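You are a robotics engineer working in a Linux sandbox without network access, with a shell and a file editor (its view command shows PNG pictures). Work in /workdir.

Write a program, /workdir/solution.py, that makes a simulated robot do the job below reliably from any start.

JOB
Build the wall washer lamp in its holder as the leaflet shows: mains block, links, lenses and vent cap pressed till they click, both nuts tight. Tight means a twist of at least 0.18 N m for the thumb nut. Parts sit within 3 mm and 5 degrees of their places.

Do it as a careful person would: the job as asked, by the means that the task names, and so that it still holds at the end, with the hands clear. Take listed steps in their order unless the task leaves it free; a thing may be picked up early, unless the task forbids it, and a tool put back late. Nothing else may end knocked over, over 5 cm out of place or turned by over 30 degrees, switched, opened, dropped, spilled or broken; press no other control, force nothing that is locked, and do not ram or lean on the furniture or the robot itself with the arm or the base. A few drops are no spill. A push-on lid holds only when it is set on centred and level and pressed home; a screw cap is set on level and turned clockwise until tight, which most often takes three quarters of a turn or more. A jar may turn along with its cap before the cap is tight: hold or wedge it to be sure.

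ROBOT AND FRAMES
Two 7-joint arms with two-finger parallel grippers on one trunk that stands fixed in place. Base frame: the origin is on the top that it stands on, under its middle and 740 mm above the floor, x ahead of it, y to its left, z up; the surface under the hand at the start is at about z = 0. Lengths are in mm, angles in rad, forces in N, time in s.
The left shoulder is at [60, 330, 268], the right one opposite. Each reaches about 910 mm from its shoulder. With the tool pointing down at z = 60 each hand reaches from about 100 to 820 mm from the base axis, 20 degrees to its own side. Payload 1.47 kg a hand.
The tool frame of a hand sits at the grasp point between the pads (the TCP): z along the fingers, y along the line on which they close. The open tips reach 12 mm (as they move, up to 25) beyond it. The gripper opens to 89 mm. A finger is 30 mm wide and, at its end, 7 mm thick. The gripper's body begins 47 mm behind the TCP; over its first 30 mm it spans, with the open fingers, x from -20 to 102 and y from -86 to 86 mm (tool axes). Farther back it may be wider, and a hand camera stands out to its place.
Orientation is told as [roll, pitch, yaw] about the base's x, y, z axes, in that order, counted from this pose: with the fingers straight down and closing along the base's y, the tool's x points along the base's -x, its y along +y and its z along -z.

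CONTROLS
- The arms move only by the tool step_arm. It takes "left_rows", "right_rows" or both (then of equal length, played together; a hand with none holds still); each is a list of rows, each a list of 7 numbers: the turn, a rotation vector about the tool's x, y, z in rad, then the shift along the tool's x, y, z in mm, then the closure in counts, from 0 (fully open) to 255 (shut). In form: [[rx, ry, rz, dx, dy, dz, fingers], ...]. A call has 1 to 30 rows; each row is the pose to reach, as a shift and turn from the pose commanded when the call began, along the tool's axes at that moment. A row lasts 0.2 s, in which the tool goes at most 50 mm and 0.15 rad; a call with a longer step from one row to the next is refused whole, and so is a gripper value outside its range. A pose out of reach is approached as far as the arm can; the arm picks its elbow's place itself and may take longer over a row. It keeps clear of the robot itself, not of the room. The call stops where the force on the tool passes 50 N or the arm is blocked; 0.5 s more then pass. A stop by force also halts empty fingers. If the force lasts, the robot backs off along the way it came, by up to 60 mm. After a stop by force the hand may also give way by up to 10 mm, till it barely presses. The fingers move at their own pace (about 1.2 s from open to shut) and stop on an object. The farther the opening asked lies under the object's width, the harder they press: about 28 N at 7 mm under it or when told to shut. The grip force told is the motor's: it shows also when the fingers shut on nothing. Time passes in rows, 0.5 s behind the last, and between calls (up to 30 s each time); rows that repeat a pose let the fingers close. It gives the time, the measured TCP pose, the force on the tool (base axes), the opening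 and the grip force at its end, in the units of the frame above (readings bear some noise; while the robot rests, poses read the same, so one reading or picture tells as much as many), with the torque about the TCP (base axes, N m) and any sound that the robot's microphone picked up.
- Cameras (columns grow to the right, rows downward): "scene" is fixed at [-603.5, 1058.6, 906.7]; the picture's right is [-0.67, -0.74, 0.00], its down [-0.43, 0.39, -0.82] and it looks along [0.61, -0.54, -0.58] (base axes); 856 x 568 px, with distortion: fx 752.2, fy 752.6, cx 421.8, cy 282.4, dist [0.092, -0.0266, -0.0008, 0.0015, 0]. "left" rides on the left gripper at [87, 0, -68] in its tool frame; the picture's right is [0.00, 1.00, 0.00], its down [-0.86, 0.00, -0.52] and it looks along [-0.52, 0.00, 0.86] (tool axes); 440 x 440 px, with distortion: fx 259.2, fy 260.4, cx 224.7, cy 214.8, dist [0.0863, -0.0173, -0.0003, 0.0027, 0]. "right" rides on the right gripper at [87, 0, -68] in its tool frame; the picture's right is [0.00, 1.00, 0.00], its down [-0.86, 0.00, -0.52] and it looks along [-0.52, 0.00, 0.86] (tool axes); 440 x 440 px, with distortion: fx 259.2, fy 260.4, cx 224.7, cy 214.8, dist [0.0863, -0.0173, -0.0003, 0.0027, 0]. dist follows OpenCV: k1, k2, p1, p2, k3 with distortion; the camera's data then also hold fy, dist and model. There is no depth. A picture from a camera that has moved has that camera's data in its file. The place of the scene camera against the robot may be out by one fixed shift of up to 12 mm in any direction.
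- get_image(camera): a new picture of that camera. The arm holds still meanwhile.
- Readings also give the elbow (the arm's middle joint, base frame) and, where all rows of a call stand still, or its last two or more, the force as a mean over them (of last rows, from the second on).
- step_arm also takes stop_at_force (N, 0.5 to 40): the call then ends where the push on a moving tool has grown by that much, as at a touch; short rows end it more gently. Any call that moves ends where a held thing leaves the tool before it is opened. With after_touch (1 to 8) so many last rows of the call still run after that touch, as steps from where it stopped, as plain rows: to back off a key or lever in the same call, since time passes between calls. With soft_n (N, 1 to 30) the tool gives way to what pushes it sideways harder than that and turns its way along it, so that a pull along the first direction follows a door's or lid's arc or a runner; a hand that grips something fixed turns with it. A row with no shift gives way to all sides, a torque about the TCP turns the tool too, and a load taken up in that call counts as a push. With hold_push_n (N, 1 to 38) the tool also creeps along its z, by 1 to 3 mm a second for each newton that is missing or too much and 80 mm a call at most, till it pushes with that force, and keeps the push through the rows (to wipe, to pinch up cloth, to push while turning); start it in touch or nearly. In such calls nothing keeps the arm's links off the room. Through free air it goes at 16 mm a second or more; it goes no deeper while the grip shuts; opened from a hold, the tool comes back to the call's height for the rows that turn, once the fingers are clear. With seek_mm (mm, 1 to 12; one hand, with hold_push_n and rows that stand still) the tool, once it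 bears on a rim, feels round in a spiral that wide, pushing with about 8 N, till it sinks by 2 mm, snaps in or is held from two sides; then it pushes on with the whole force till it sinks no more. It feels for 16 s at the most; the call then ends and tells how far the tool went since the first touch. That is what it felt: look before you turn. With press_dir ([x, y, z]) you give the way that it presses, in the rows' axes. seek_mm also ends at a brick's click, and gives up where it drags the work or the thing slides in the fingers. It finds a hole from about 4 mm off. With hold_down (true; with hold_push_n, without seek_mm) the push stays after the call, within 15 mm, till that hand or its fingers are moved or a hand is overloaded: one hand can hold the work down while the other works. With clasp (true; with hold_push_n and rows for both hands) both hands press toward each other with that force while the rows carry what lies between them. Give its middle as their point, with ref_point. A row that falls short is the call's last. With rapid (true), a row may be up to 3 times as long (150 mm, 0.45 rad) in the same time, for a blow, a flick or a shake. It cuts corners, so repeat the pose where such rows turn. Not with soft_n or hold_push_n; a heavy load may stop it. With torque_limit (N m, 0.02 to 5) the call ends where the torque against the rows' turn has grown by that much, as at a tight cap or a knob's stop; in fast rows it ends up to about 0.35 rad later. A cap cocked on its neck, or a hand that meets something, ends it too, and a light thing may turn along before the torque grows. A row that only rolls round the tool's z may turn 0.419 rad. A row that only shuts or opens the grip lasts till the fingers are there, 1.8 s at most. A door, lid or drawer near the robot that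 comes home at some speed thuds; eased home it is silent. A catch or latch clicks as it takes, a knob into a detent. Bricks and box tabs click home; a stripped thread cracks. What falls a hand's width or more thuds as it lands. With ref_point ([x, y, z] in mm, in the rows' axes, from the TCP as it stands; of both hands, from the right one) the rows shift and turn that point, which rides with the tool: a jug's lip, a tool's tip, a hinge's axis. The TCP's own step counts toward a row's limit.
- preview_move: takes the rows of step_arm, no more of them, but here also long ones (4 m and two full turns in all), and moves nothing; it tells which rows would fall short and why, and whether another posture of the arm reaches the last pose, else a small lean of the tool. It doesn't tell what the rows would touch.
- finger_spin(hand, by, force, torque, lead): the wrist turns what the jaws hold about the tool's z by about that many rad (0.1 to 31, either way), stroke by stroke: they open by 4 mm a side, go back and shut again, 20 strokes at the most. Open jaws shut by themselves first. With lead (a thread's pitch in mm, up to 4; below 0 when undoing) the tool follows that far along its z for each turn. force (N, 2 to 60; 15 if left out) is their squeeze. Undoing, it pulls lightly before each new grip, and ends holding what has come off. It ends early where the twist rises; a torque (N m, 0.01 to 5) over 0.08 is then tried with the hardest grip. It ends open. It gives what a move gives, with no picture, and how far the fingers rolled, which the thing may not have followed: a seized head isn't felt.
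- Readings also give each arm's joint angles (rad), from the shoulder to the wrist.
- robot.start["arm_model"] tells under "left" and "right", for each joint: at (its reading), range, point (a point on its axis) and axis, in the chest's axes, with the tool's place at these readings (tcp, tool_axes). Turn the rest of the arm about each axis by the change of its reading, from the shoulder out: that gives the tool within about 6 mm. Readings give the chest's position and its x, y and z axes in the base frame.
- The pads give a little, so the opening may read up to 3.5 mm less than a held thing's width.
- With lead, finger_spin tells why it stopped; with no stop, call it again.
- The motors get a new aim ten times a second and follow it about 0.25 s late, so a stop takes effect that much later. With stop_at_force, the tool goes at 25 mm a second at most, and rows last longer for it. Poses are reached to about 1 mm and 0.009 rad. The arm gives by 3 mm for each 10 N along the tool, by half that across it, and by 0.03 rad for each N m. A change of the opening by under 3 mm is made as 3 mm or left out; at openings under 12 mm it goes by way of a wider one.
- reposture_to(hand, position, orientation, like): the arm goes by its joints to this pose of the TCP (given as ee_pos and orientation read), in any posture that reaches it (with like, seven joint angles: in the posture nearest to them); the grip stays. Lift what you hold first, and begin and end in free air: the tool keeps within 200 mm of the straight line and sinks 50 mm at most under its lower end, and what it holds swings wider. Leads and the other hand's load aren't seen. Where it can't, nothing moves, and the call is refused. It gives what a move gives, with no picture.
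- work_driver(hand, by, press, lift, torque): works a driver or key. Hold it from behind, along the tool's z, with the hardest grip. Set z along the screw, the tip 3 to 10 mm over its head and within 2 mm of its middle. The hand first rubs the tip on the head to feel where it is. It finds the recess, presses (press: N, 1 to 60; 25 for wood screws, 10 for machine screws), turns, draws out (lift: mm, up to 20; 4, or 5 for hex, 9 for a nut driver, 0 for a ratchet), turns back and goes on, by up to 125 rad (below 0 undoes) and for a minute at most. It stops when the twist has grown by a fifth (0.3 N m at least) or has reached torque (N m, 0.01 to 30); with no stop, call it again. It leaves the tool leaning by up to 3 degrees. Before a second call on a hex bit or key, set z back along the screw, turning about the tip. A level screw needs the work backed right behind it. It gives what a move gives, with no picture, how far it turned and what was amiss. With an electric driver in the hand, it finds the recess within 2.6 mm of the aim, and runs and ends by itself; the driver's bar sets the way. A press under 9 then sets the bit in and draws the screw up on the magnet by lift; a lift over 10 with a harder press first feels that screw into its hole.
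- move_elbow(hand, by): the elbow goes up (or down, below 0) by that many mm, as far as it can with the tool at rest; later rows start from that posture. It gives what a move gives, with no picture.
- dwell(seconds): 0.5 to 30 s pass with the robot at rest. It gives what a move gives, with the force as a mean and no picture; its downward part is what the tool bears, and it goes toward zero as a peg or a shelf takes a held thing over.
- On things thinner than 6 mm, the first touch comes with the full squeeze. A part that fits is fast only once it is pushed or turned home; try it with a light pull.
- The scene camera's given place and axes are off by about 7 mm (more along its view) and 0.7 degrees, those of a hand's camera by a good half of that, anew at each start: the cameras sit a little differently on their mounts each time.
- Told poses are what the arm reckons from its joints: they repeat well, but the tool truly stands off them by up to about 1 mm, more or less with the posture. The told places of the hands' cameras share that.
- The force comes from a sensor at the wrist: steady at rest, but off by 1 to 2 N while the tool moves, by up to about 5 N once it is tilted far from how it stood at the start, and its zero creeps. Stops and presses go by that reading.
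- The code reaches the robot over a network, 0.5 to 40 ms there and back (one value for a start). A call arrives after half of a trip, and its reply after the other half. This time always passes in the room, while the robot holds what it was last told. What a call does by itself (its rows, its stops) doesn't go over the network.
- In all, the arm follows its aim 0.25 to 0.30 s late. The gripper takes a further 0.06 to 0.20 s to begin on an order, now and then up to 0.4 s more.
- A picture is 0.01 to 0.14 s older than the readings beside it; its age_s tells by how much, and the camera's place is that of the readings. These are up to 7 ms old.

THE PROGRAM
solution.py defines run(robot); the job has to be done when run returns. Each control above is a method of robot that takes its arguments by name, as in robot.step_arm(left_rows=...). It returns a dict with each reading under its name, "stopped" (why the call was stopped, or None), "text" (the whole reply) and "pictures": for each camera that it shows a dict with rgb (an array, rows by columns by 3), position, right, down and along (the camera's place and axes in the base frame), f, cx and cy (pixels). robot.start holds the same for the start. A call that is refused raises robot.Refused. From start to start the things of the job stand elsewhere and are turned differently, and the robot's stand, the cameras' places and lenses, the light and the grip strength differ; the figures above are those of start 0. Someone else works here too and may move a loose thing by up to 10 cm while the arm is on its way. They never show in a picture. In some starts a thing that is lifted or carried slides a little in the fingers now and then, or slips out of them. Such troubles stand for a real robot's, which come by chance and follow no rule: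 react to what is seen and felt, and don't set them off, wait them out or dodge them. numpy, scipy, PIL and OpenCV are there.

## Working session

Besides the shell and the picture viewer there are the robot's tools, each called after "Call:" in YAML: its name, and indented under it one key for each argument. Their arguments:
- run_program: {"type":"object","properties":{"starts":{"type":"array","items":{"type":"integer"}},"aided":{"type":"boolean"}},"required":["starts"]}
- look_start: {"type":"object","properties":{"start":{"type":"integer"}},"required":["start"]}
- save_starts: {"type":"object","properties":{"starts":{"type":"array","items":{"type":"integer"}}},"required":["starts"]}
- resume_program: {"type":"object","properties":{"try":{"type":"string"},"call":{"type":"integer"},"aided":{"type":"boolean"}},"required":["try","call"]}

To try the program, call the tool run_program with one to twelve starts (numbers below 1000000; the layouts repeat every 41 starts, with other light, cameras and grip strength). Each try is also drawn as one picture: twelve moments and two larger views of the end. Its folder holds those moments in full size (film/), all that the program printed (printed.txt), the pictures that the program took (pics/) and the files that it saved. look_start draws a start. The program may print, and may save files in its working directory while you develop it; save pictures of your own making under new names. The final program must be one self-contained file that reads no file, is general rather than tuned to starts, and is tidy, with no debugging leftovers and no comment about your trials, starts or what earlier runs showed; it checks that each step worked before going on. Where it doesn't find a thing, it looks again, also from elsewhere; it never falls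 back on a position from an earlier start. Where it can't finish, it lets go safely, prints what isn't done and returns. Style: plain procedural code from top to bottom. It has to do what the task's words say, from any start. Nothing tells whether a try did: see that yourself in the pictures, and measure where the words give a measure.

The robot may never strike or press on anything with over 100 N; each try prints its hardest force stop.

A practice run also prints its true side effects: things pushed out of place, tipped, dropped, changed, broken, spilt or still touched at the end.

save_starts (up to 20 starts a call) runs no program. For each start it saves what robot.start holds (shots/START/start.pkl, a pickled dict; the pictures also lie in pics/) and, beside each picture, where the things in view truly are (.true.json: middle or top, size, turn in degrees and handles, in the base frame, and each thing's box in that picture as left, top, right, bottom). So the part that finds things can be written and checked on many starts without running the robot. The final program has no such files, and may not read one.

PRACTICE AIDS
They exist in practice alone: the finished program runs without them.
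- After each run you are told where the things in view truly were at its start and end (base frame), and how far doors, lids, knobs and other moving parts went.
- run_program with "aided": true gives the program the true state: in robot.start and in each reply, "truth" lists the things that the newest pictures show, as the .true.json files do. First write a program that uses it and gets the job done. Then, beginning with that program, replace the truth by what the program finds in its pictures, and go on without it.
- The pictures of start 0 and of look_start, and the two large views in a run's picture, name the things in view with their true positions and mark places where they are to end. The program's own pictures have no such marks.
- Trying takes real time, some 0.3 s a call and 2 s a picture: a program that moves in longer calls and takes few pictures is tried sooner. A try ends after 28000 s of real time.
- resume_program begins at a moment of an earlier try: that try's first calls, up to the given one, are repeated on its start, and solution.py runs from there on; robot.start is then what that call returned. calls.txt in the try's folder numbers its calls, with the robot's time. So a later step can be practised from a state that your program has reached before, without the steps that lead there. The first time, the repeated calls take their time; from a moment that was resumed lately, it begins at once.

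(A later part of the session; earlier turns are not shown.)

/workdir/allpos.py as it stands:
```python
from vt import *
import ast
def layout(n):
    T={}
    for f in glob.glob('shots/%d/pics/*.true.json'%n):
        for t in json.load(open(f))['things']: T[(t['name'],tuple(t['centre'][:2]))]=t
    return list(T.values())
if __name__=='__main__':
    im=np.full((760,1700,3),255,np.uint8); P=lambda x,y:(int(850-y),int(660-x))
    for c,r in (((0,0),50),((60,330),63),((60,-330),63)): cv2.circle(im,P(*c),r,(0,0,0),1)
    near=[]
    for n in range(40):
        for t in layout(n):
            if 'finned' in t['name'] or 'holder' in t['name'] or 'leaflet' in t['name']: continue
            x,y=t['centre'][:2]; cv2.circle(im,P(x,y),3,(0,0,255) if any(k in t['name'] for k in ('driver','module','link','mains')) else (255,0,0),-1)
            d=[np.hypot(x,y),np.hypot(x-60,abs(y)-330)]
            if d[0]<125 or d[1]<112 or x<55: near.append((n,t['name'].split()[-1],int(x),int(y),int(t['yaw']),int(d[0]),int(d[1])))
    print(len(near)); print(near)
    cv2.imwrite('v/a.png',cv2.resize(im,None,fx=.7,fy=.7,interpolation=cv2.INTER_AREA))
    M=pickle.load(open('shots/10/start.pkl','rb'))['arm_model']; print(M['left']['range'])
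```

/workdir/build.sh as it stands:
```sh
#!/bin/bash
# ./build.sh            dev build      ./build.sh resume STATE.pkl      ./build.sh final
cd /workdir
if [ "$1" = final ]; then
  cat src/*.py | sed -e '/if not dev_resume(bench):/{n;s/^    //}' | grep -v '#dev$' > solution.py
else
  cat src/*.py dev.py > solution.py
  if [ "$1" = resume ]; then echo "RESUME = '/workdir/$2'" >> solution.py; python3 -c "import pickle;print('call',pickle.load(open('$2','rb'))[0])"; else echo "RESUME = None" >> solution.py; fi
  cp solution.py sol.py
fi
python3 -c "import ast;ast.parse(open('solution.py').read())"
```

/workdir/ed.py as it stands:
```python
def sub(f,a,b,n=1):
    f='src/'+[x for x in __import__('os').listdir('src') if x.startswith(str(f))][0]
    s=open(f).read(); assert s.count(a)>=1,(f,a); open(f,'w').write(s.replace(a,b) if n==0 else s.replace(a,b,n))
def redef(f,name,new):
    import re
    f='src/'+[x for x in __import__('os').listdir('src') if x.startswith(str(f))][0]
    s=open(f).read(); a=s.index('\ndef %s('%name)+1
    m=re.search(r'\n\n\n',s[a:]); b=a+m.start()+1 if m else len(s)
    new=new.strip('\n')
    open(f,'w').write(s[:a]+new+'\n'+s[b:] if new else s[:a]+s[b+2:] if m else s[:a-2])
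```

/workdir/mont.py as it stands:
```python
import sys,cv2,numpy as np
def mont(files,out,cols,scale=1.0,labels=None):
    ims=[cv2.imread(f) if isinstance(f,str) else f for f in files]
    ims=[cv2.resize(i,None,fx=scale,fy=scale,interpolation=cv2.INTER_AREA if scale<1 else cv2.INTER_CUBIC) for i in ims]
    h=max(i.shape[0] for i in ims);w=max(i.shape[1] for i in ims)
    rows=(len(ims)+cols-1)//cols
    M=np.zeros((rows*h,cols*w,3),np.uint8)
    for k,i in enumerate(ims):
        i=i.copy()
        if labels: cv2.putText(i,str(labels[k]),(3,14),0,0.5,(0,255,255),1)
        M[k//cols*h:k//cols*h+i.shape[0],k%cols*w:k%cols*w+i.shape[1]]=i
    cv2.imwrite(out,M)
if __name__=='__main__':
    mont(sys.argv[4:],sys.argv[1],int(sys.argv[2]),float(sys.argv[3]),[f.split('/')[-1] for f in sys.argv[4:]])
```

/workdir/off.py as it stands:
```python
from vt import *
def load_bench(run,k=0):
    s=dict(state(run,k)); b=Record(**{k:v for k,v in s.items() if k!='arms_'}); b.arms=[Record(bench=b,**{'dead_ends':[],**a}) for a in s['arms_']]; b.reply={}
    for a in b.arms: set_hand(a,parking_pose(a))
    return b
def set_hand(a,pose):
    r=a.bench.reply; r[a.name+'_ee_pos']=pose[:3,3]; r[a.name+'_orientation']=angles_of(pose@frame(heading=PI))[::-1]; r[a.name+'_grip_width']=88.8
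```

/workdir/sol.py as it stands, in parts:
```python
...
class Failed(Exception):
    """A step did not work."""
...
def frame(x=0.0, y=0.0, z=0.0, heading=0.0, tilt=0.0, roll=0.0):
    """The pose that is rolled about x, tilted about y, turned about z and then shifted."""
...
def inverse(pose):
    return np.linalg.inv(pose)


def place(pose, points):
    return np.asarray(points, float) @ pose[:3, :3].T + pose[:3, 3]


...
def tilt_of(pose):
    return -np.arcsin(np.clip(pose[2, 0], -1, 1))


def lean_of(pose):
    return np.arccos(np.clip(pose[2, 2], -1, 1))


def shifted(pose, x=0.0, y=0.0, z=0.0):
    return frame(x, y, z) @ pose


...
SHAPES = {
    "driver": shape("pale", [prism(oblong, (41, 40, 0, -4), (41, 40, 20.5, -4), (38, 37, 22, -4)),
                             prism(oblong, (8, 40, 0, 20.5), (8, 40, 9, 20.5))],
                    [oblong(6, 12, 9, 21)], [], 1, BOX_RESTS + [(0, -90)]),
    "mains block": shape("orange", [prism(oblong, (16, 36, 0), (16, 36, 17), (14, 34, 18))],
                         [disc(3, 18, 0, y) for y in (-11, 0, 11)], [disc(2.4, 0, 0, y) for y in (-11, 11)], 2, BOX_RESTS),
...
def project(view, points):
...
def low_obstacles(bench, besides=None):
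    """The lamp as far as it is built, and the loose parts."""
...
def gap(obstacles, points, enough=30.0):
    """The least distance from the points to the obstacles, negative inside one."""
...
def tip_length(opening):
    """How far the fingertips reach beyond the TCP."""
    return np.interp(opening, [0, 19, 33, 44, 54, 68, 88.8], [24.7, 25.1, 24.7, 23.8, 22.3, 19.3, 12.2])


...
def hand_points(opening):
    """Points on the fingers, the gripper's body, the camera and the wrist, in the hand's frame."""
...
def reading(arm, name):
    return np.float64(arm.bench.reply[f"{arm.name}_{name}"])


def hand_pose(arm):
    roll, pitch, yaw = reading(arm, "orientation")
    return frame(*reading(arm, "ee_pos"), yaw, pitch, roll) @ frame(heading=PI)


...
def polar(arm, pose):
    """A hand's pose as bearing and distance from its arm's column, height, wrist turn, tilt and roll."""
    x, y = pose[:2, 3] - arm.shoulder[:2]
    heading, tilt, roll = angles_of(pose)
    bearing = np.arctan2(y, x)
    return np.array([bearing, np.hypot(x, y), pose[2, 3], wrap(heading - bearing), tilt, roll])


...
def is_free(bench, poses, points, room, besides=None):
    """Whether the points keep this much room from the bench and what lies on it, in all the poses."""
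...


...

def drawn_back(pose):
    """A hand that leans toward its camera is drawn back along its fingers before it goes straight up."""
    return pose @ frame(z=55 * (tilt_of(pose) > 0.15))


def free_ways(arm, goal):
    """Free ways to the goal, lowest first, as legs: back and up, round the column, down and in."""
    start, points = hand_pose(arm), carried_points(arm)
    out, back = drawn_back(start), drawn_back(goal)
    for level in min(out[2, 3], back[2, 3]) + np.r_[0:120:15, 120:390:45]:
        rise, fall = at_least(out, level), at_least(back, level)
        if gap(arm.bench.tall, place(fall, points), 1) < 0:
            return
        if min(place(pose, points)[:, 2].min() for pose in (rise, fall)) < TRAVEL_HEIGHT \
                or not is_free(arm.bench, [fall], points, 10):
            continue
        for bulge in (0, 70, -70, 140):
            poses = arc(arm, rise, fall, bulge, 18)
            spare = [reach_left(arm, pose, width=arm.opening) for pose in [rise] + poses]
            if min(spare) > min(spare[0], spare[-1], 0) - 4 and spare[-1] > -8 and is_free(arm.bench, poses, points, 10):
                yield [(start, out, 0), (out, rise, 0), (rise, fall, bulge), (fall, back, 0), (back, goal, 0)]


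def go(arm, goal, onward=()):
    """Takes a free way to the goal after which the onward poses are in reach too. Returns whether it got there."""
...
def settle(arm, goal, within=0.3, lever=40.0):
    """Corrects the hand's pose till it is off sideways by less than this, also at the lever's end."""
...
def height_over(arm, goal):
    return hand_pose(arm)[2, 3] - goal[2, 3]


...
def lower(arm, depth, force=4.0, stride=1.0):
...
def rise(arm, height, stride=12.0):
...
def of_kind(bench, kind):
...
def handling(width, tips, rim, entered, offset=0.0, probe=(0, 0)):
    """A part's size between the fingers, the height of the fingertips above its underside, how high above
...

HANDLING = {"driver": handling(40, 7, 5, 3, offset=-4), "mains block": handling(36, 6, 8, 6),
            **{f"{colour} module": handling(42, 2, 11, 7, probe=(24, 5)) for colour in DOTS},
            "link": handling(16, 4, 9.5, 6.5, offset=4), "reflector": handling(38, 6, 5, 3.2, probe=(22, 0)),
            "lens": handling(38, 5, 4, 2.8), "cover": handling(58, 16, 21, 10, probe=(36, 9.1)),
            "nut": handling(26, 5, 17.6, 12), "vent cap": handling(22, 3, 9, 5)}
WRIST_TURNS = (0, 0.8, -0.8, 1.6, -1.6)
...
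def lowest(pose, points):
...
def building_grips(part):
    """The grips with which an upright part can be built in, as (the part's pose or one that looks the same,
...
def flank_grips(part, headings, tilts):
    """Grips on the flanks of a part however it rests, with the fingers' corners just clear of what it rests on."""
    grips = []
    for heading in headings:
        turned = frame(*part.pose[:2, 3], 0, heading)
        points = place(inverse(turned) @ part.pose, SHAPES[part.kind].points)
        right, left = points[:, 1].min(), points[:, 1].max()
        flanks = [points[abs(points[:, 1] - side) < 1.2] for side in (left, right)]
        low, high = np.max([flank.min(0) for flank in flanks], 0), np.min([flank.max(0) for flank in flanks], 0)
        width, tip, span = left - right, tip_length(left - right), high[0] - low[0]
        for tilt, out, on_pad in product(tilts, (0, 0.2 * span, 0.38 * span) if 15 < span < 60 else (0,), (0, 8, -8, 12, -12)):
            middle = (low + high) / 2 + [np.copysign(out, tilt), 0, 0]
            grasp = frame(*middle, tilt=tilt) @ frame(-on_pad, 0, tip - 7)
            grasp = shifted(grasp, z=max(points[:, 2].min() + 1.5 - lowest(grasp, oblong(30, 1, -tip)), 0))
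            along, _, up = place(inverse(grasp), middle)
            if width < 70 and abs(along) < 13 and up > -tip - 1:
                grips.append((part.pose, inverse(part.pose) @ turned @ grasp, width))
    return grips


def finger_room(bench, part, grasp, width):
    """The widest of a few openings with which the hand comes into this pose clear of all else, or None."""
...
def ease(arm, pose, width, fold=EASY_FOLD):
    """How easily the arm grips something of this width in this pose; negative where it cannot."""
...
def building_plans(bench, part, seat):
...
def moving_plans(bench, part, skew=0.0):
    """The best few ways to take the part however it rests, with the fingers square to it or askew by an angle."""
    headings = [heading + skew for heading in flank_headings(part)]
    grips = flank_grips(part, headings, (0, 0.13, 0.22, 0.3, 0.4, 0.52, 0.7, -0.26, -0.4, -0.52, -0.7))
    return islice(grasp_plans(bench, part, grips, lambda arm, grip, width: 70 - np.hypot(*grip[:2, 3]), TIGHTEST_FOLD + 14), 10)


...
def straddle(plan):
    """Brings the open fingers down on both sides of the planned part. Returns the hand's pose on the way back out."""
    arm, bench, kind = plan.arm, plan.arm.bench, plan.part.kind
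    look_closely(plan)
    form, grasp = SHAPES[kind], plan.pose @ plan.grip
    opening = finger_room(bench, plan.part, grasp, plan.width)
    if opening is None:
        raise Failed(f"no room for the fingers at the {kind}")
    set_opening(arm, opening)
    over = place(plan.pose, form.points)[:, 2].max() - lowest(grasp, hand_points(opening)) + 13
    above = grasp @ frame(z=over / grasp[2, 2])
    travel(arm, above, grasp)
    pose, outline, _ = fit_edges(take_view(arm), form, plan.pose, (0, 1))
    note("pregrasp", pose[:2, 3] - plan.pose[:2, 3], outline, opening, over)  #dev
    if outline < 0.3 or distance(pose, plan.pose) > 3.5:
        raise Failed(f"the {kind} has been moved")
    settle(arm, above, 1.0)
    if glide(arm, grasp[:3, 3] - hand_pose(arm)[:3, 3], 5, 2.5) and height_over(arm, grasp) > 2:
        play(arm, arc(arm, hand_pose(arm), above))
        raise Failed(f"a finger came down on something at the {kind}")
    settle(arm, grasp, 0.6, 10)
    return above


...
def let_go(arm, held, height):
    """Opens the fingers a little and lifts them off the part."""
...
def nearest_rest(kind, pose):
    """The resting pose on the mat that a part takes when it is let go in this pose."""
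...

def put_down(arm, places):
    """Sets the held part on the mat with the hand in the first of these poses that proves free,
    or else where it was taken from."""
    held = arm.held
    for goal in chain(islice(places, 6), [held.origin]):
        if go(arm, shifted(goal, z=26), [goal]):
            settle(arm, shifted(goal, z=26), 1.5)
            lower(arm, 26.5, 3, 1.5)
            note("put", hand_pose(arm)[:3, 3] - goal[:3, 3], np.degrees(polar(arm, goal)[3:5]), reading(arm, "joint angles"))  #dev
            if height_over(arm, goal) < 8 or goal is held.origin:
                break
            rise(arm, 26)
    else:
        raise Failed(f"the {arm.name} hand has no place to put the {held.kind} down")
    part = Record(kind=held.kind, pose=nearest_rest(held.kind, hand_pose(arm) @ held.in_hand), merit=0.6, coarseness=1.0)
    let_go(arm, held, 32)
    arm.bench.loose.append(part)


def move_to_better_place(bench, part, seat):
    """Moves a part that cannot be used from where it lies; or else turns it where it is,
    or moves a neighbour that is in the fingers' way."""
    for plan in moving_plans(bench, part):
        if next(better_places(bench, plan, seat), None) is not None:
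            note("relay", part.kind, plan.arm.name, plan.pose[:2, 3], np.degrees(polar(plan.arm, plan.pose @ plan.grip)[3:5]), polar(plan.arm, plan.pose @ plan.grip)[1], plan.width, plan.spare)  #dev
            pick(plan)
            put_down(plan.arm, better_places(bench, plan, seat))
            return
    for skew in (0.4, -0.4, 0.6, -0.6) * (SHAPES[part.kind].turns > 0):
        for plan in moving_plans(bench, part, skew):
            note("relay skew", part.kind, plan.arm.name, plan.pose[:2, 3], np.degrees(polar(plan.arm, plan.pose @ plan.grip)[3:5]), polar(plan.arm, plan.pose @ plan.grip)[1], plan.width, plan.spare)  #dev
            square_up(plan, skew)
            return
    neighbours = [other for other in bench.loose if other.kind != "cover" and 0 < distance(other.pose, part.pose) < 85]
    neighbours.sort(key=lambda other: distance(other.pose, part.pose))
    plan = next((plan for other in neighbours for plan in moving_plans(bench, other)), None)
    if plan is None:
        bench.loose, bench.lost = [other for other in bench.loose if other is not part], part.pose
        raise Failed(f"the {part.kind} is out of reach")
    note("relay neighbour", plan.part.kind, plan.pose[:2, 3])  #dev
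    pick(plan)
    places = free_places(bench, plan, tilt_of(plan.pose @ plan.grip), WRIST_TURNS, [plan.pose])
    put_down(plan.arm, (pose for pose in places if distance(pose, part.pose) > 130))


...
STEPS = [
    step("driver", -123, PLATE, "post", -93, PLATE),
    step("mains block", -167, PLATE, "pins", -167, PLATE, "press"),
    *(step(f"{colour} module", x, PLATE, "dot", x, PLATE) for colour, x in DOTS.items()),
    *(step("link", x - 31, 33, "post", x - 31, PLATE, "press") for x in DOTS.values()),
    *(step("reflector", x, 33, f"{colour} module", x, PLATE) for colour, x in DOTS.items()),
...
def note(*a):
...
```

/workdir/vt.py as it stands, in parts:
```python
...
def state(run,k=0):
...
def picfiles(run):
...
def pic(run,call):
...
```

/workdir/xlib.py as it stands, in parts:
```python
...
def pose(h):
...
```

```bash
cd /workdir && cat ed.py && cat > e1.py <<'EOF'
from ed import *
sub(7,"""            along, _, up = place(inverse(grasp), middle)
""","""            along, _, up = place(inverse(grasp), middle + [0, 0, headroom])
""")
sub(7,"""        width, tip, span = left - right, tip_length(left - right), high[0] - low[0]
""","""        width, tip, span = left - right, tip_length(left - right), high[0] - low[0]
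        headroom = max((high[2] - low[2]) / 2 - 4.5, 0) * (SHAPES[part.kind].turns > 0)
""")
sub(7,"""HANDLING = {"driver": handling(40, 7, 5, 3, offset=-4), "mains block": handling(36, 6, 8, 6),""","""HANDLING = {"driver": handling(40, 7, 5.8, 3, offset=-4), "mains block": handling(36, 6, 11, 6),""")
sub(7,"handling(16, 4, 9.5, 6.5, offset=4)","handling(16, 4, 9.9, 6.5, offset=4)")
sub(7,"handling(58, 16, 21, 10,","handling(58, 16, 20.1, 10,")
sub(7,"""handling(26, 5, 17.6, 12), "vent cap": handling(22, 3, 9, 5)""","""handling(26, 5, 16.5, 12), "vent cap": handling(22, 3, 9.3, 5)""")
EOF
python3 e1.py && ./build.sh && python3 t17.py | sed -n '/true/,$p'; grep -h "poke" runs/030*/log.txt | head -0; grep -h -A3 "slide mains" runs/030_start{4,10,19}/log.txt | cut -c1-120 | head -40
```

```text
def sub(f,a,b,n=1):
    f='src/'+[x for x in __import__('os').listdir('src') if x.startswith(str(f))][0]
    s=open(f).read(); assert s.count(a)>=1,(f,a); open(f,'w').write(s.replace(a,b) if n==0 else s.replace(a,b,n))
def redef(f,name,new):
    import re
    f='src/'+[x for x in __import__('os').listdir('src') if x.startswith(str(f))][0]
    s=open(f).read(); a=s.index('\ndef %s('%name)+1
    m=re.search(r'\n\n\n',s[a:]); b=a+m.start()+1 if m else len(s)
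    new=new.strip('\n')
    open(f,'w').write(s[:a]+new+'\n'+s[b:] if new else s[:a]+s[b+2:] if m else s[:a-2])
true
0 288
   4 16 20.0 [ 82.1 429.2  30.2] fold 5 w 69 turn -27 [15.  4. 19.  2. 64. 21.] 3.439499067512898 32
   -2 16 20.0 [ 79.8 426.4  30.2] fold 2 w 66 turn -28 [12.  1. 16. -1. 61. 18.] -5 32
0.2 96
   -3 20 20.0 [ 74.3 425.3  30.2] fold 3 w 67 turn -20 [ 9. -0. 12. -1. 56. 24.] -5 36
   -10 20 20.0 [ 72.6 422.   30.2] fold -1 w 63 turn -21 [ 6. -4.  9. -5. 53. 21.] -9.993956283459454 36
0.4 96
   5 23 20.0 [ 71.1 426.7  30.1] fold 6 w 70 turn -11 [ 8.  3. 10.  3. 51. 34.] 4.1530391553692265 39
   -2 23 20.0 [ 70.  423.1  30.1] fold 2 w 66 turn -11 [ 5. -1.  7. -1. 48. 30.] -5 39
0.5 96
   6 24 20.0 [ 69.4 427.1  30.1] fold 6 w 71 turn -6 [ 7.  4.  9.  5. 48. 38.] 5.2364967949048244 40
   1 24 20.0 [ 68.7 423.4  30.1] fold 3 w 67 turn -6 [ 4.  0.  6.  1. 45. 35.] 0.44211616600953174 40
0.6 96
   7 24 20.0 [ 67.7 427.3  30.1] fold 7 w 71 turn -1 [ 6.  5.  8.  7. 44. 43.] 5.5616270820184015 40
   3 24 23.0 [ 67.4 424.3  30.3] fold 16 w 81 turn -1 [ 2.  2.  4.  3. 44. 42.] 2.534629651942921 40
0.7 96
   7 25 20.0 [ 66.  427.4  30.1] fold 7 w 71 turn 4 [ 5.  7.  6.  9. 41. 46.] 5.422001362785067 41
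   2 25 20.0 [ 66.  423.7  30.1] fold 3 w 67 turn 4 [ 1.  3.  2.  5. 37. 43.] 1.6504758125545052 41
247 331 slide mains block 3.10
252 336 poke 0 4 [0.09 0.49 9.9 ] 0.16 
257 342 slide mains block 2.90
265 352 poke 0 4 [ 0.09 -0.21 -1.4 ] 0.05 
266 354 press 12 [285.5 224.5  55.5] 
267 356 press 20 [285.4 224.5  55.5] 
--
193 275 slide mains block 4.10
202 286 poke 0 4 [ 0.32 -0.69  2.2 ] 0.21 
203 287 press 12 [235.2 373.7  56.3] 
204 290 press 20 [235.3 373.7  56.3] 
--
193 275 slide mains block 2.90
198 282 poke 0 4 [0.02 0.26 1.3 ] -0.16 
199 284 press 12 [286.  423.7  55.1] 
200 286 press 20 [286.1 423.8  55. ] 
```

```bash
cd /workdir && cat > e1.py <<'EOF'
from ed import *
redef(4,"drawn_back",'''
def drawn_back(pose):
    """A hand that leans under a column to grip is drawn back along its fingers before it goes straight up."""
    tilt = tilt_of(pose)
    return pose @ frame(z=55 * (tilt > 0.15 or (-0.75 < tilt < -0.15 and pose[2, 3] < 100)))
''')
sub(4,"""    out, back = drawn_back(start), drawn_back(goal)
""","""    out, back = (drawn_back(pose) if is_free(arm.bench, [drawn_back(pose)], points, 1) else pose for pose in (start, goal))
""")
sub(7,"(0, 0.13, 0.22, 0.3, 0.4, 0.52, 0.7, -0.26, -0.4, -0.52, -0.7)","(0, 0.13, 0.22, 0.3, 0.36, 0.43, 0.52, 0.7, -0.26, -0.4, -0.52, -0.7)")
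sub(7,"""    opening = finger_room(bench, plan.part, grasp, plan.width)
    if opening is None:
        raise Failed(f"no room""","""    if lean_of(grasp) > 0.05:
        arm.dead_ends.append(grasp)
    opening = finger_room(bench, plan.part, grasp, plan.width)
    if opening is None:
        raise Failed(f"no room""")
sub(7,"""        bench.loose, bench.lost = [other for other in bench.loose if other is not part], part.pose
""","""        bench.loose, bench.lost = [other for other in bench.loose if other is not part], part.pose
        for arm in bench.arms:
            arm.dead_ends = []
""")
redef(7,"put_down",'''
def put_down(arm, places):
    """Sets the held part on the mat with the hand in the first of these poses that proves free,
    or else where it was taken from, or else straight under the hand."""
    held = arm.held
    for goal in chain(islice(places, 6), [held.origin]):
        if go(arm, shifted(goal, z=26), [goal]):
            settle(arm, shifted(goal, z=26), 1.5)
            lower(arm, 26.5, 3, 1.5)
            note("put", hand_pose(arm)[:3, 3] - goal[:3, 3], np.degrees(polar(arm, goal)[3:5]), reading(arm, "joint angles"))  #dev
            if height_over(arm, goal) < 8 or goal is held.origin:
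                break
            rise(arm, 26)
    else:
        note("TROUBLE put straight down", hand_pose(arm)[:3, 3])  #dev
        lower(arm, lowest(hand_pose(arm) @ held.in_hand, SHAPES[held.kind].points) + 0.5, 3, 1.5)
    part = Record(kind=held.kind, pose=nearest_rest(held.kind, hand_pose(arm) @ held.in_hand), merit=0.6, coarseness=1.0)
    let_go(arm, held, 32)
    arm.bench.loose.append(part)
''')
EOF
python3 e1.py && ./build.sh && grep -n "Failed(f\"the {arm.name} hand has no place to put" src/*
```

```text
(no output)
```

Call:
run_program:
  starts: [35,32,10,3]
  aided: true

```text
start 35: the program ran to its end; ended at 2165 s after 1333 calls; force stops 0; side effects: none; picture: runs/031_start35/film.png
truly, at the start (base frame, mm): led driver middle [402.0, 430.0, 11.0], turned 127.0 degrees; led module middle [262.0, 308.0, 7.0], turned -146.0 degrees; reflector middle [420.0, -227.0, 10.0], turned 19.0 degrees; led module middle [424.0, 542.0, 7.0], turned 3.0 degrees; reflector middle [113.0, 56.0, 10.0], turned -92.0 degrees; led module middle [180.0, 368.0, 7.0], turned 28.0 degrees; reflector middle [375.0, -127.0, 10.0], turned -1.0 degrees; lamp cover middle [385.0, 76.0, 26.0], turned 85.0 degrees; mains block middle [420.0, 347.0, 9.0], turned -125.0 degrees; bridge link middle [107.0, 226.0, 7.0], turned -111.0 degrees; collimator lens middle [119.0, -133.0, 8.0], turned 160.0 degrees; bridge link middle [272.0, 482.0, 7.0], turned 99.0 degrees; collimator lens middle [14.0, -157.0, 8.0], turned 126.0 degrees; collimator lens middle [382.0, -351.0, 8.0], turned -14.0 degrees; thumb nut middle [193.0, -364.0, 9.0], turned -172.0 degrees; thumb nut middle [95.0, 4.0, 9.0], turned 72.0 degrees
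truly, at the end (base frame, mm): lamp cover middle [235.0, 55.0, 49.0], turned -90.0 degrees; collimator lens middle [234.0, 70.0, 57.0], turned 159.0 degrees; collimator lens middle [235.0, -53.0, 57.0], turned 58.0 degrees; collimator lens middle [234.0, 7.0, 57.0], turned 76.0 degrees; thumb nut middle [234.0, -97.0, 75.0], turned -1.0 degrees; thumb nut middle [235.0, 199.0, 75.0], turned -42.0 degrees; vent cap middle [235.0, 141.0, 74.0], turned -144.0 degrees
[ WARN:0@641.750] global loadsave.cpp:1063 imwrite_ Unsupported depth image for selected encoder is fallbacked to CV_8U.
The lamp is built.

start 32: the program ran to its end; ended at 1592 s after 954 calls; force stops 0; side effects: none; picture: runs/031_start32/film.png
truly, at the start (base frame, mm): led driver middle [121.0, 113.0, 11.0], turned 131.0 degrees; led module middle [218.0, 560.0, 7.0], turned 74.0 degrees; reflector middle [226.0, -208.0, 10.0], turned -2.0 degrees; led module middle [155.0, 262.0, 7.0], turned -32.0 degrees; reflector middle [378.0, -405.0, 10.0], turned -151.0 degrees; led module middle [333.0, 459.0, 7.0], turned 138.0 degrees; reflector middle [245.0, -131.0, 10.0], turned -17.0 degrees; lamp cover middle [423.0, 87.0, 26.0], turned -91.0 degrees; bridge link middle [270.0, 576.0, 7.0], turned 90.0 degrees; collimator lens middle [281.0, -342.0, 8.0], turned 46.0 degrees; bridge link middle [456.0, 467.0, 7.0], turned 53.0 degrees; collimator lens middle [93.0, 21.0, 8.0], turned 73.0 degrees; bridge link middle [489.0, 530.0, 7.0], turned -176.0 degrees; collimator lens middle [136.0, -251.0, 8.0], turned 149.0 degrees; thumb nut middle [341.0, -220.0, 9.0], turned 32.0 degrees; thumb nut middle [455.0, -224.0, 9.0], turned 49.0 degrees
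truly, at the end (base frame, mm): lamp cover middle [285.0, 104.0, 49.0], turned -90.0 degrees; collimator lens middle [284.0, 120.0, 57.0], turned 136.0 degrees; collimator lens middle [284.0, 58.0, 57.0], turned 163.0 degrees; collimator lens middle [285.0, -5.0, 57.0], turned 149.0 degrees; thumb nut middle [285.0, -48.0, 75.0], turned 78.0 degrees; thumb nut middle [285.0, 248.0, 75.0], turned 99.0 degrees; vent cap middle [284.0, 190.0, 74.0], turned -16.0 degrees
The lamp is built.

start 10: the program ran to its end; ended at 1258 s after 956 calls; force stops 0; side effects: none; picture: runs/031_start10/film.png
truly, at the start (base frame, mm): led driver middle [154.0, 731.0, 11.0], turned -31.0 degrees; led module middle [322.0, 696.0, 7.0], turned -52.0 degrees; reflector middle [467.0, -81.0, 10.0], turned -155.0 degrees; led module middle [201.0, 523.0, 7.0], turned -100.0 degrees; reflector middle [259.0, -31.0, 10.0], turned 68.0 degrees; led module middle [369.0, 574.0, 7.0], turned 136.0 degrees; reflector middle [118.0, 207.0, 10.0], turned 89.0 degrees; lamp cover middle [384.0, 232.0, 26.0], turned 85.0 degrees; mains block middle [445.0, 500.0, 9.0], turned -145.0 degrees; collimator lens middle [75.0, -223.0, 8.0], turned -135.0 degrees; bridge link middle [307.0, 357.0, 7.0], turned 2.0 degrees; collimator lens middle [71.0, -95.0, 8.0], turned 132.0 degrees; bridge link middle [322.0, 470.0, 7.0], turned 136.0 degrees; collimator lens middle [2.0, 101.0, 8.0], turned 48.0 degrees; thumb nut middle [340.0, -24.0, 9.0], turned 105.0 degrees; thumb nut middle [203.0, -121.0, 9.0], turned -39.0 degrees
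truly, at the end (base frame, mm): led driver middle [236.0, 329.0, 35.0], turned -89.0 degrees; led module middle [236.0, 268.0, 31.0], turned 90.0 degrees; reflector middle [237.0, 269.0, 43.0], turned 160.0 degrees; led module middle [236.0, 206.0, 31.0], turned 90.0 degrees; reflector middle [237.0, 206.0, 43.0], turned 50.0 degrees; led module middle [236.0, 144.0, 31.0], turned 90.0 degrees; reflector middle [237.0, 144.0, 43.0], turned 139.0 degrees; lamp cover middle [399.0, 231.0, 26.0], turned 87.0 degrees; mains block middle [236.0, 373.0, 33.0], turned -90.0 degrees; bridge link middle [236.0, 175.0, 40.0], turned -90.0 degrees; collimator lens middle [237.0, 144.0, 57.0], turned 135.0 degrees; bridge link middle [236.0, 237.0, 40.0], turned -90.0 degrees; collimator lens middle [237.0, 269.0, 57.0], turned 133.0 degrees; bridge link middle [236.0, 299.0, 40.0], turned 90.0 degrees; collimator lens middle [237.0, 206.0, 57.0], turned -153.0 degrees; thumb nut middle [340.0, -24.0, 9.0], turned 105.0 degrees
[ WARN:0@680.729] global loadsave.cpp:1063 imwrite_ Unsupported depth image for selected encoder is fallbacked to CV_8U.
Stopped: the cover is out of reach. Not built in: cover, nut, nut, vent cap.

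start 3: the program ran to its end; ended at 1542 s after 894 calls; force stops 0; side effects: none; picture: runs/031_start3/film.png
truly, at the start (base frame, mm): led driver middle [407.0, 311.0, 11.0], turned -146.0 degrees; led module middle [348.0, 237.0, 7.0], turned -173.0 degrees; reflector middle [357.0, -439.0, 10.0], turned -105.0 degrees; led module middle [417.0, 535.0, 7.0], turned -40.0 degrees; reflector middle [261.0, -241.0, 10.0], turned -129.0 degrees; led module middle [205.0, 341.0, 7.0], turned -128.0 degrees; reflector middle [115.0, -102.0, 10.0], turned 149.0 degrees; lamp cover middle [427.0, -19.0, 26.0], turned -89.0 degrees; mains block middle [162.0, 167.0, 9.0], turned -76.0 degrees; collimator lens middle [485.0, -317.0, 8.0], turned -3.0 degrees; bridge link middle [294.0, 394.0, 7.0], turned -170.0 degrees; collimator lens middle [404.0, -338.0, 8.0], turned 129.0 degrees; bridge link middle [494.0, 323.0, 7.0], turned -144.0 degrees; collimator lens middle [195.0, -251.0, 8.0], turned 83.0 degrees; thumb nut middle [396.0, -234.0, 9.0], turned 6.0 degrees; vent cap middle [433.0, -417.0, 8.0], turned -172.0 degrees
truly, at the end (base frame, mm): lamp cover middle [285.0, 4.0, 49.0], turned -90.0 degrees; collimator lens middle [285.0, -41.0, 57.0], turned 87.0 degrees; collimator lens middle [285.0, 21.0, 57.0], turned -142.0 degrees; collimator lens middle [285.0, -104.0, 57.0], turned 15.0 degrees; thumb nut middle [285.0, -147.0, 75.0], turned -160.0 degrees; thumb nut middle [286.0, 149.0, 75.0], turned 50.0 degrees; vent cap middle [285.0, 90.0, 74.0], turned -60.0 degrees
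The lamp is built.
```

```bash
cd /workdir && python3 summ.py 031 | cut -c1-220; grep -v preview runs/031_start10/log.txt | sed -n '/checkpoint 14/,$p' | head -30 | cut -c1-260
```

```text
## 031_start10 built 14 relays 4 pokes 0,0,0,0,0,0,0,0,0,0,0,0,0,0 956 1258 end real 816
   295 410 hover 0 (0 0 0) 0 | off [-1.5 0.2 -5.1] turn 0 tilt 1 SLIP <plan blue module>
   449 604 TROUBLE the reflector has been moved <plan reflector left>
   496 660 TROUBLE the reflector is not where it was <plan reflector left>
   601 799 !! step_arm () stopped in row 6 (left hand): the arm was blocked (arm near the other arm); the commanded pose is now the measured one <plan reflector right>
   601 799 TROUBLE go stopped in row 6 (left hand): the arm was blocked (arm near the other arm); the commanded pose is now the measured one [ 0.49 -12.34 -36.95] <plan reflector right>
   809 1056 !! step_arm () stopped in row 6 (left hand): the held thing left the tool; the commanded pose is now the measured one <plan cover left>
   809 1056 DROP cover [384.5 236.6 154.7] 49.60 stopped in row 6 (left hand): the held thing left the tool; the commanded pose is now the measured one <plan cover left>
   809 1056 TROUBLE the cover left the fingers <plan cover left>
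   816 1066 TROUBLE the cover is out of reach <plan cover left>
   951 1251 TROUBLE FINAL the cover is out of reach <plan cover left>
## 031_start3 built 18 relays 6 pokes 0,0,0,0,0,0,0,0,0,0,0,0,0,0,0,0,0,0 894 1542 end real 1015
   249 353 TROUBLE the blue module has been moved <blue module left>
   253 358 TROUBLE the blue module is not where it was <blue module left>
## 031_start32 built 18 relays 4 pokes 0,0,0,0,0,0,0,0,0,0,0,0,0,0,0,0,0,0,4,0 954 1592 end real 1049
   254 366 TROUBLE the right hand has no free way <green module right>
## 031_start35 built 18 relays 12 pokes 0,0,0,0,0,0,0,0,0,0,0,0,0,0,0,0,0,0 1333 2165 end real 1383
   364 514 TROUBLE the link lies otherwise than it seemed <skew link left>
   416 594 TROUBLE the fingers did not close on the link <link left [>
   416 594 TROUBLE the link is out of reach <link left [>
   424 607 TROUBLE the link is not where it was <plan link left>
   687 987 TROUBLE the fingers did not close on the link <link left [>
   687 987 TROUBLE the link is out of reach <link left [>
   854 1218 TROUBLE a finger came down on something at the reflector <plan reflector right>
782 1019 checkpoint 14 real 660
782 1019 == plan cover left [385.01 236.88] 40
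782 1019 straighten left [ 0.71 -1.23 -0.68  2.62 -0.1   1.57 -1.42]
788 1029 gauge stud 0.93 [0.74 2.01 0.  ] 
788 1029 straighten left [-0.24 -0.94 -0.45  2.97 -0.41  1.09 -1.89]
795 1038 gauge stud 0.62 [1.98 0.18 0.  ] 
799 1044 looked cover [385.01 236.88] (([384.76 236.54] 0.00 0.81 | off [-0.1  0.4  0.8] turn -0 tilt 0)) (0.68)
803 1048 pregrasp [ 0.04 -0.18] 0.93 74 43.31
806 1053 gripped 58.00 22.70 [ 0.26 -0.35  0.34] | off [-0.2  0.   0.7] turn -0 tilt 0
809 1056 !! step_arm () stopped in row 6 (left hand): the held thing left the tool; the commanded pose is now the measured one
809 1056 DROP cover [384.5 236.6 154.7] 49.60 stopped in row 6 (left hand): the held thing left the tool; the commanded pose is now the measured one
809 1056 TROUBLE the cover left the fingers
816 1066 search cover 1 1 ()
816 1066 TROUBLE the cover is out of reach
823 1075 search cover 1 1 ()
823 1075 TROUBLE the cover is out of reach
829 1084 search cover 1 1 ()
829 1084 TROUBLE the cover is out of reach
835 1092 search cover 1 1 ()
835 1092 TROUBLE the cover is out of reach
841 1100 search cover 1 1 ()
841 1100 TROUBLE the cover is out of reach
847 1108 search cover 1 1 ()
847 1108 TROUBLE the cover is out of reach
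853 1116 search cover 1 1 ()
853 1116 TROUBLE the cover is out of reach
859 1125 search cover 1 1 ()
859 1125 TROUBLE the cover is out of reach
866 1134 search cover 1 1 ()
866 1134 TROUBLE the cover is out of reach
```

View /workdir/runs/031_start10/film.png

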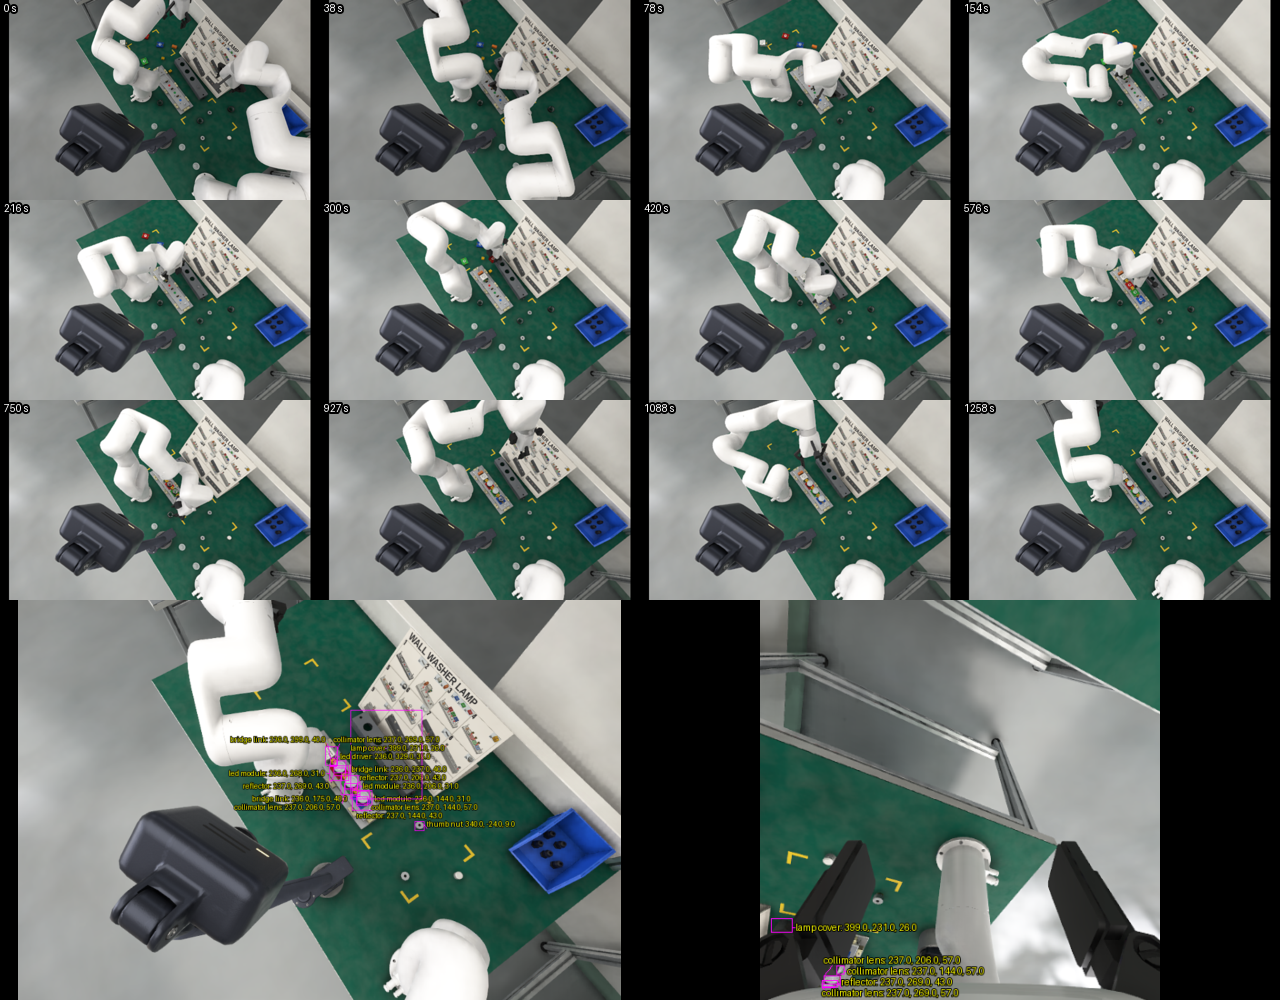

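```bash
cd /workdir && cat vt.py | head -40; cat > t18.py <<'EOF'
from off import *
sol.note=lambda *a:None
b=load_bench('runs/031_start10',14); p=of_kind(b,'cover')[0]
print([(q.kind,q.pose[:2,3].round()) for q in b.loose]); print([(t.centre.round(),t.half.round()) for t in b.tall[9:]])
seat=b.lamp@STEPS[14].seat
for x in (385,392,399,405,420):
    p.pose=frame(x,235.5,0,np.radians(87))
    print(x,[(pl.arm.name,round(pl.ease)) for pl in building_plans(b,p,seat)],[(pl.arm.name,round(pl.ease),round(tilt_of(pl.pose@pl.grip),2)) for pl in moving_plans(b,p)][:3])
    for pose,g,w in building_grips(p):
        G=pose@g; cloud=np.vstack([place(G @ frame(z=back), hand_points(65)) for back in (0, 14, 45, 85)])
        print('   ',[round(ease(a,G,w)) for a in b.arms],[round(ease(a,seat@g,w,92)) for a in b.arms],gap(b.tall,cloud),gap(low_obstacles(b,p),cloud))
EOF
python3 t18.py
```

```text
from sol import *
import sol,geo,glob,json,time
from mont import mont
np.set_printoptions(precision=2,suppress=True,linewidth=160)
def V(f,mount=np.zeros(6)): return make_view(geo.load(f),mount)
def overlay(view,form,pose,size=300,text='',pad=1.5):
    pts,n,m=model_edges(view,form,pose); px=project(view,place(pose,pts))
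    c=project(view,place(pose,[0,0,form.height/2])); r=max(np.abs(px-c).max()*pad,14) if len(px) else 40; k=size/(2*r)
    M=np.array([[k,0,size/2-k*c[0]],[0,k,size/2-k*c[1]]])
    im=cv2.warpAffine(view.rgb[:,:,::-1].clip(0,255).astype(np.uint8),M,(size,size),flags=cv2.INTER_CUBIC)
    for p in (px-c)*k+size/2: cv2.circle(im,(int(p[0]*16),int(p[1]*16)),12,(255,0,255),-1,cv2.LINE_AA,4)
    cv2.putText(im,text,(3,size-6),0,0.45,(255,255,0),1)
    return im
import pickle,re
def state(run,k=0):
    c,s=pickle.load(open('%s/state_%02d.pkl'%(run,k),'rb')); return s
def picfiles(run):
    cs=[int(l.split()[0]) for l in open(run+'/calls.txt') if 'get_image' in l]
    fs=sorted((f for f in glob.glob(run+'/pics/*.png') if not f.split('/')[-1].startswith('000_')),key=lambda f:int(f.split('/')[-1].split('_')[0]))
    return dict(zip(cs[::-1],fs[::-1]))
def pic(run,call):
    f=picfiles(run)[call]; a=state(run,int(sorted(glob.glob(run+'/state_*'))[0][-6:-4]))['arms_'][0 if 'left' in f.split('/')[-1] else 1]
    v=V(f,a['mount']); v.arm=a
    C=np.eye(4); C[:3,:3]=np.array([[0,-1,0],[-0.8551,0,0.5184],[-0.5184,0,-0.8551]]).T; C[:3,3]=[87,0,68]
    v.hand=v.told@inverse(C); return v
[('vent cap', array([ 340., -209.])), ('nut', array([339., -25.])), ('cover', array([385., 237.])), ('nut', array([ 204., -122.]))]
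[(array([ 623., -310.,   65.]), array([120.,  92.,  65.])), (array([585., 236.,  74.]), array([100., 218., 190.]))]
385 [('left', 40), ('left', 39)] [('left', 65, np.float64(-0.0)), ('left', 63, np.float64(-0.0)), ('left', 62, np.float64(0.13))]
    [57, 55] [27, -37] 5.547639630277843 30.0
    [61, -11] [25, 2] 5.547639630277843 30.0
392 [] []
    [57, 52] [27, -37] -0.7554900861908891 30.0
    [61, -9] [25, 2] -0.7554900861908891 30.0
399 [] []
    [57, 49] [27, -37] -7.058619802659635 30.0
    [61, -8] [25, 2] -7.058619802659635 30.0
405 [] []
    [58, 46] [27, -37] -12.461302416775695 30.0
    [61, -7] [25, 2] -12.461302416775695 30.0
420 [] []
    [58, 38] [27, -37] -25.968008952065844 30.0
    [60, -5] [25, 2] -25.968008952065844 30.0
```

```bash
cd /workdir && python3 - <<'EOF'
from allpos import *
names=set()
for n in range(40):
    for t in layout(n): names.add(t['name'])
print(names)
import glob
for run in sorted(glob.glob('runs/03[01]_*')):
    s=state(run,0); c=[p for p in s['loose'] if p.kind=='cover']
    L=[t for t in s['tall'][9:] if t.half[2]>100]
    print(run[-11:],s['lamp'][:2,3].round(),c[0].pose[:2,3].round() if c else None,[(round(t.centre[0]-146.6+8),round(t.centre[1]),round(t.half[1])) for t in L])
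EOF
```

```text
{'thumb nut', 'vent cap', 'lamp cover', 'collimator lens', 'led module', 'mains block', 'reflector', 'bridge link', 'led driver'}
030_start10 [235. 207.] [384. 236.] [(447, 234, 216)]
030_start17 [285. 257.] [433. 279.] [(525, 360, 220)]
030_start19 [286. 257.] [451. 308.] [(530, 292, 216)]
030_start31 [285. 257.] [421. 299.] [(501, 304, 216)]
030_start32 [285.  57.] [423.  83.] [(505, 98, 214)]
030_start34 [235.   7.] [377.  67.] [(467, -20, 218)]
030_start35 [235.   8.] [385.  81.] [(503, 111, 216)]
/030_start4 [285.  57.] [428. 129.] [(541, 126, 218)]
031_start10 [235. 207.] [384. 236.] [(447, 236, 218)]
/031_start3 [285. -43.] [427. -21.] [(513, 32, 216)]
031_start32 [285.  57.] [423.  83.] [(505, 98, 214)]
031_start35 [235.   8.] [385.  81.] [(504, 111, 216)]
```

```bash
cd /workdir && cat > t19.py <<'EOF'
from vt import *
run='runs/031_start10'; P=picfiles(run); cs=[c for c in sorted(P) if 795<c<830]; print(cs)
s=state(run,14); L=s['tall'][-1]
ims=[]
for c in cs[:4]:
    v=pic(run,c); im=v.rgb[:,:,::-1].clip(0,255).astype(np.uint8).copy()
    for x,col in ((446,(0,0,255)),(470,(255,0,255))):
        for p in project(v,np.array([[x,y,0] for y in range(20,460,10)])):
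            if 0<p[0]<440 and 0<p[1]<440: cv2.circle(im,(int(p[0]),int(p[1])),1,col,-1)
    ims.append(im)
cv2.imwrite('v/a.png',np.vstack([np.hstack(ims[:2]),np.hstack(ims[2:4])]))
EOF
python3 t19.py
```

```text
[799, 803, 806, 813, 816, 820, 823, 826, 829]
```

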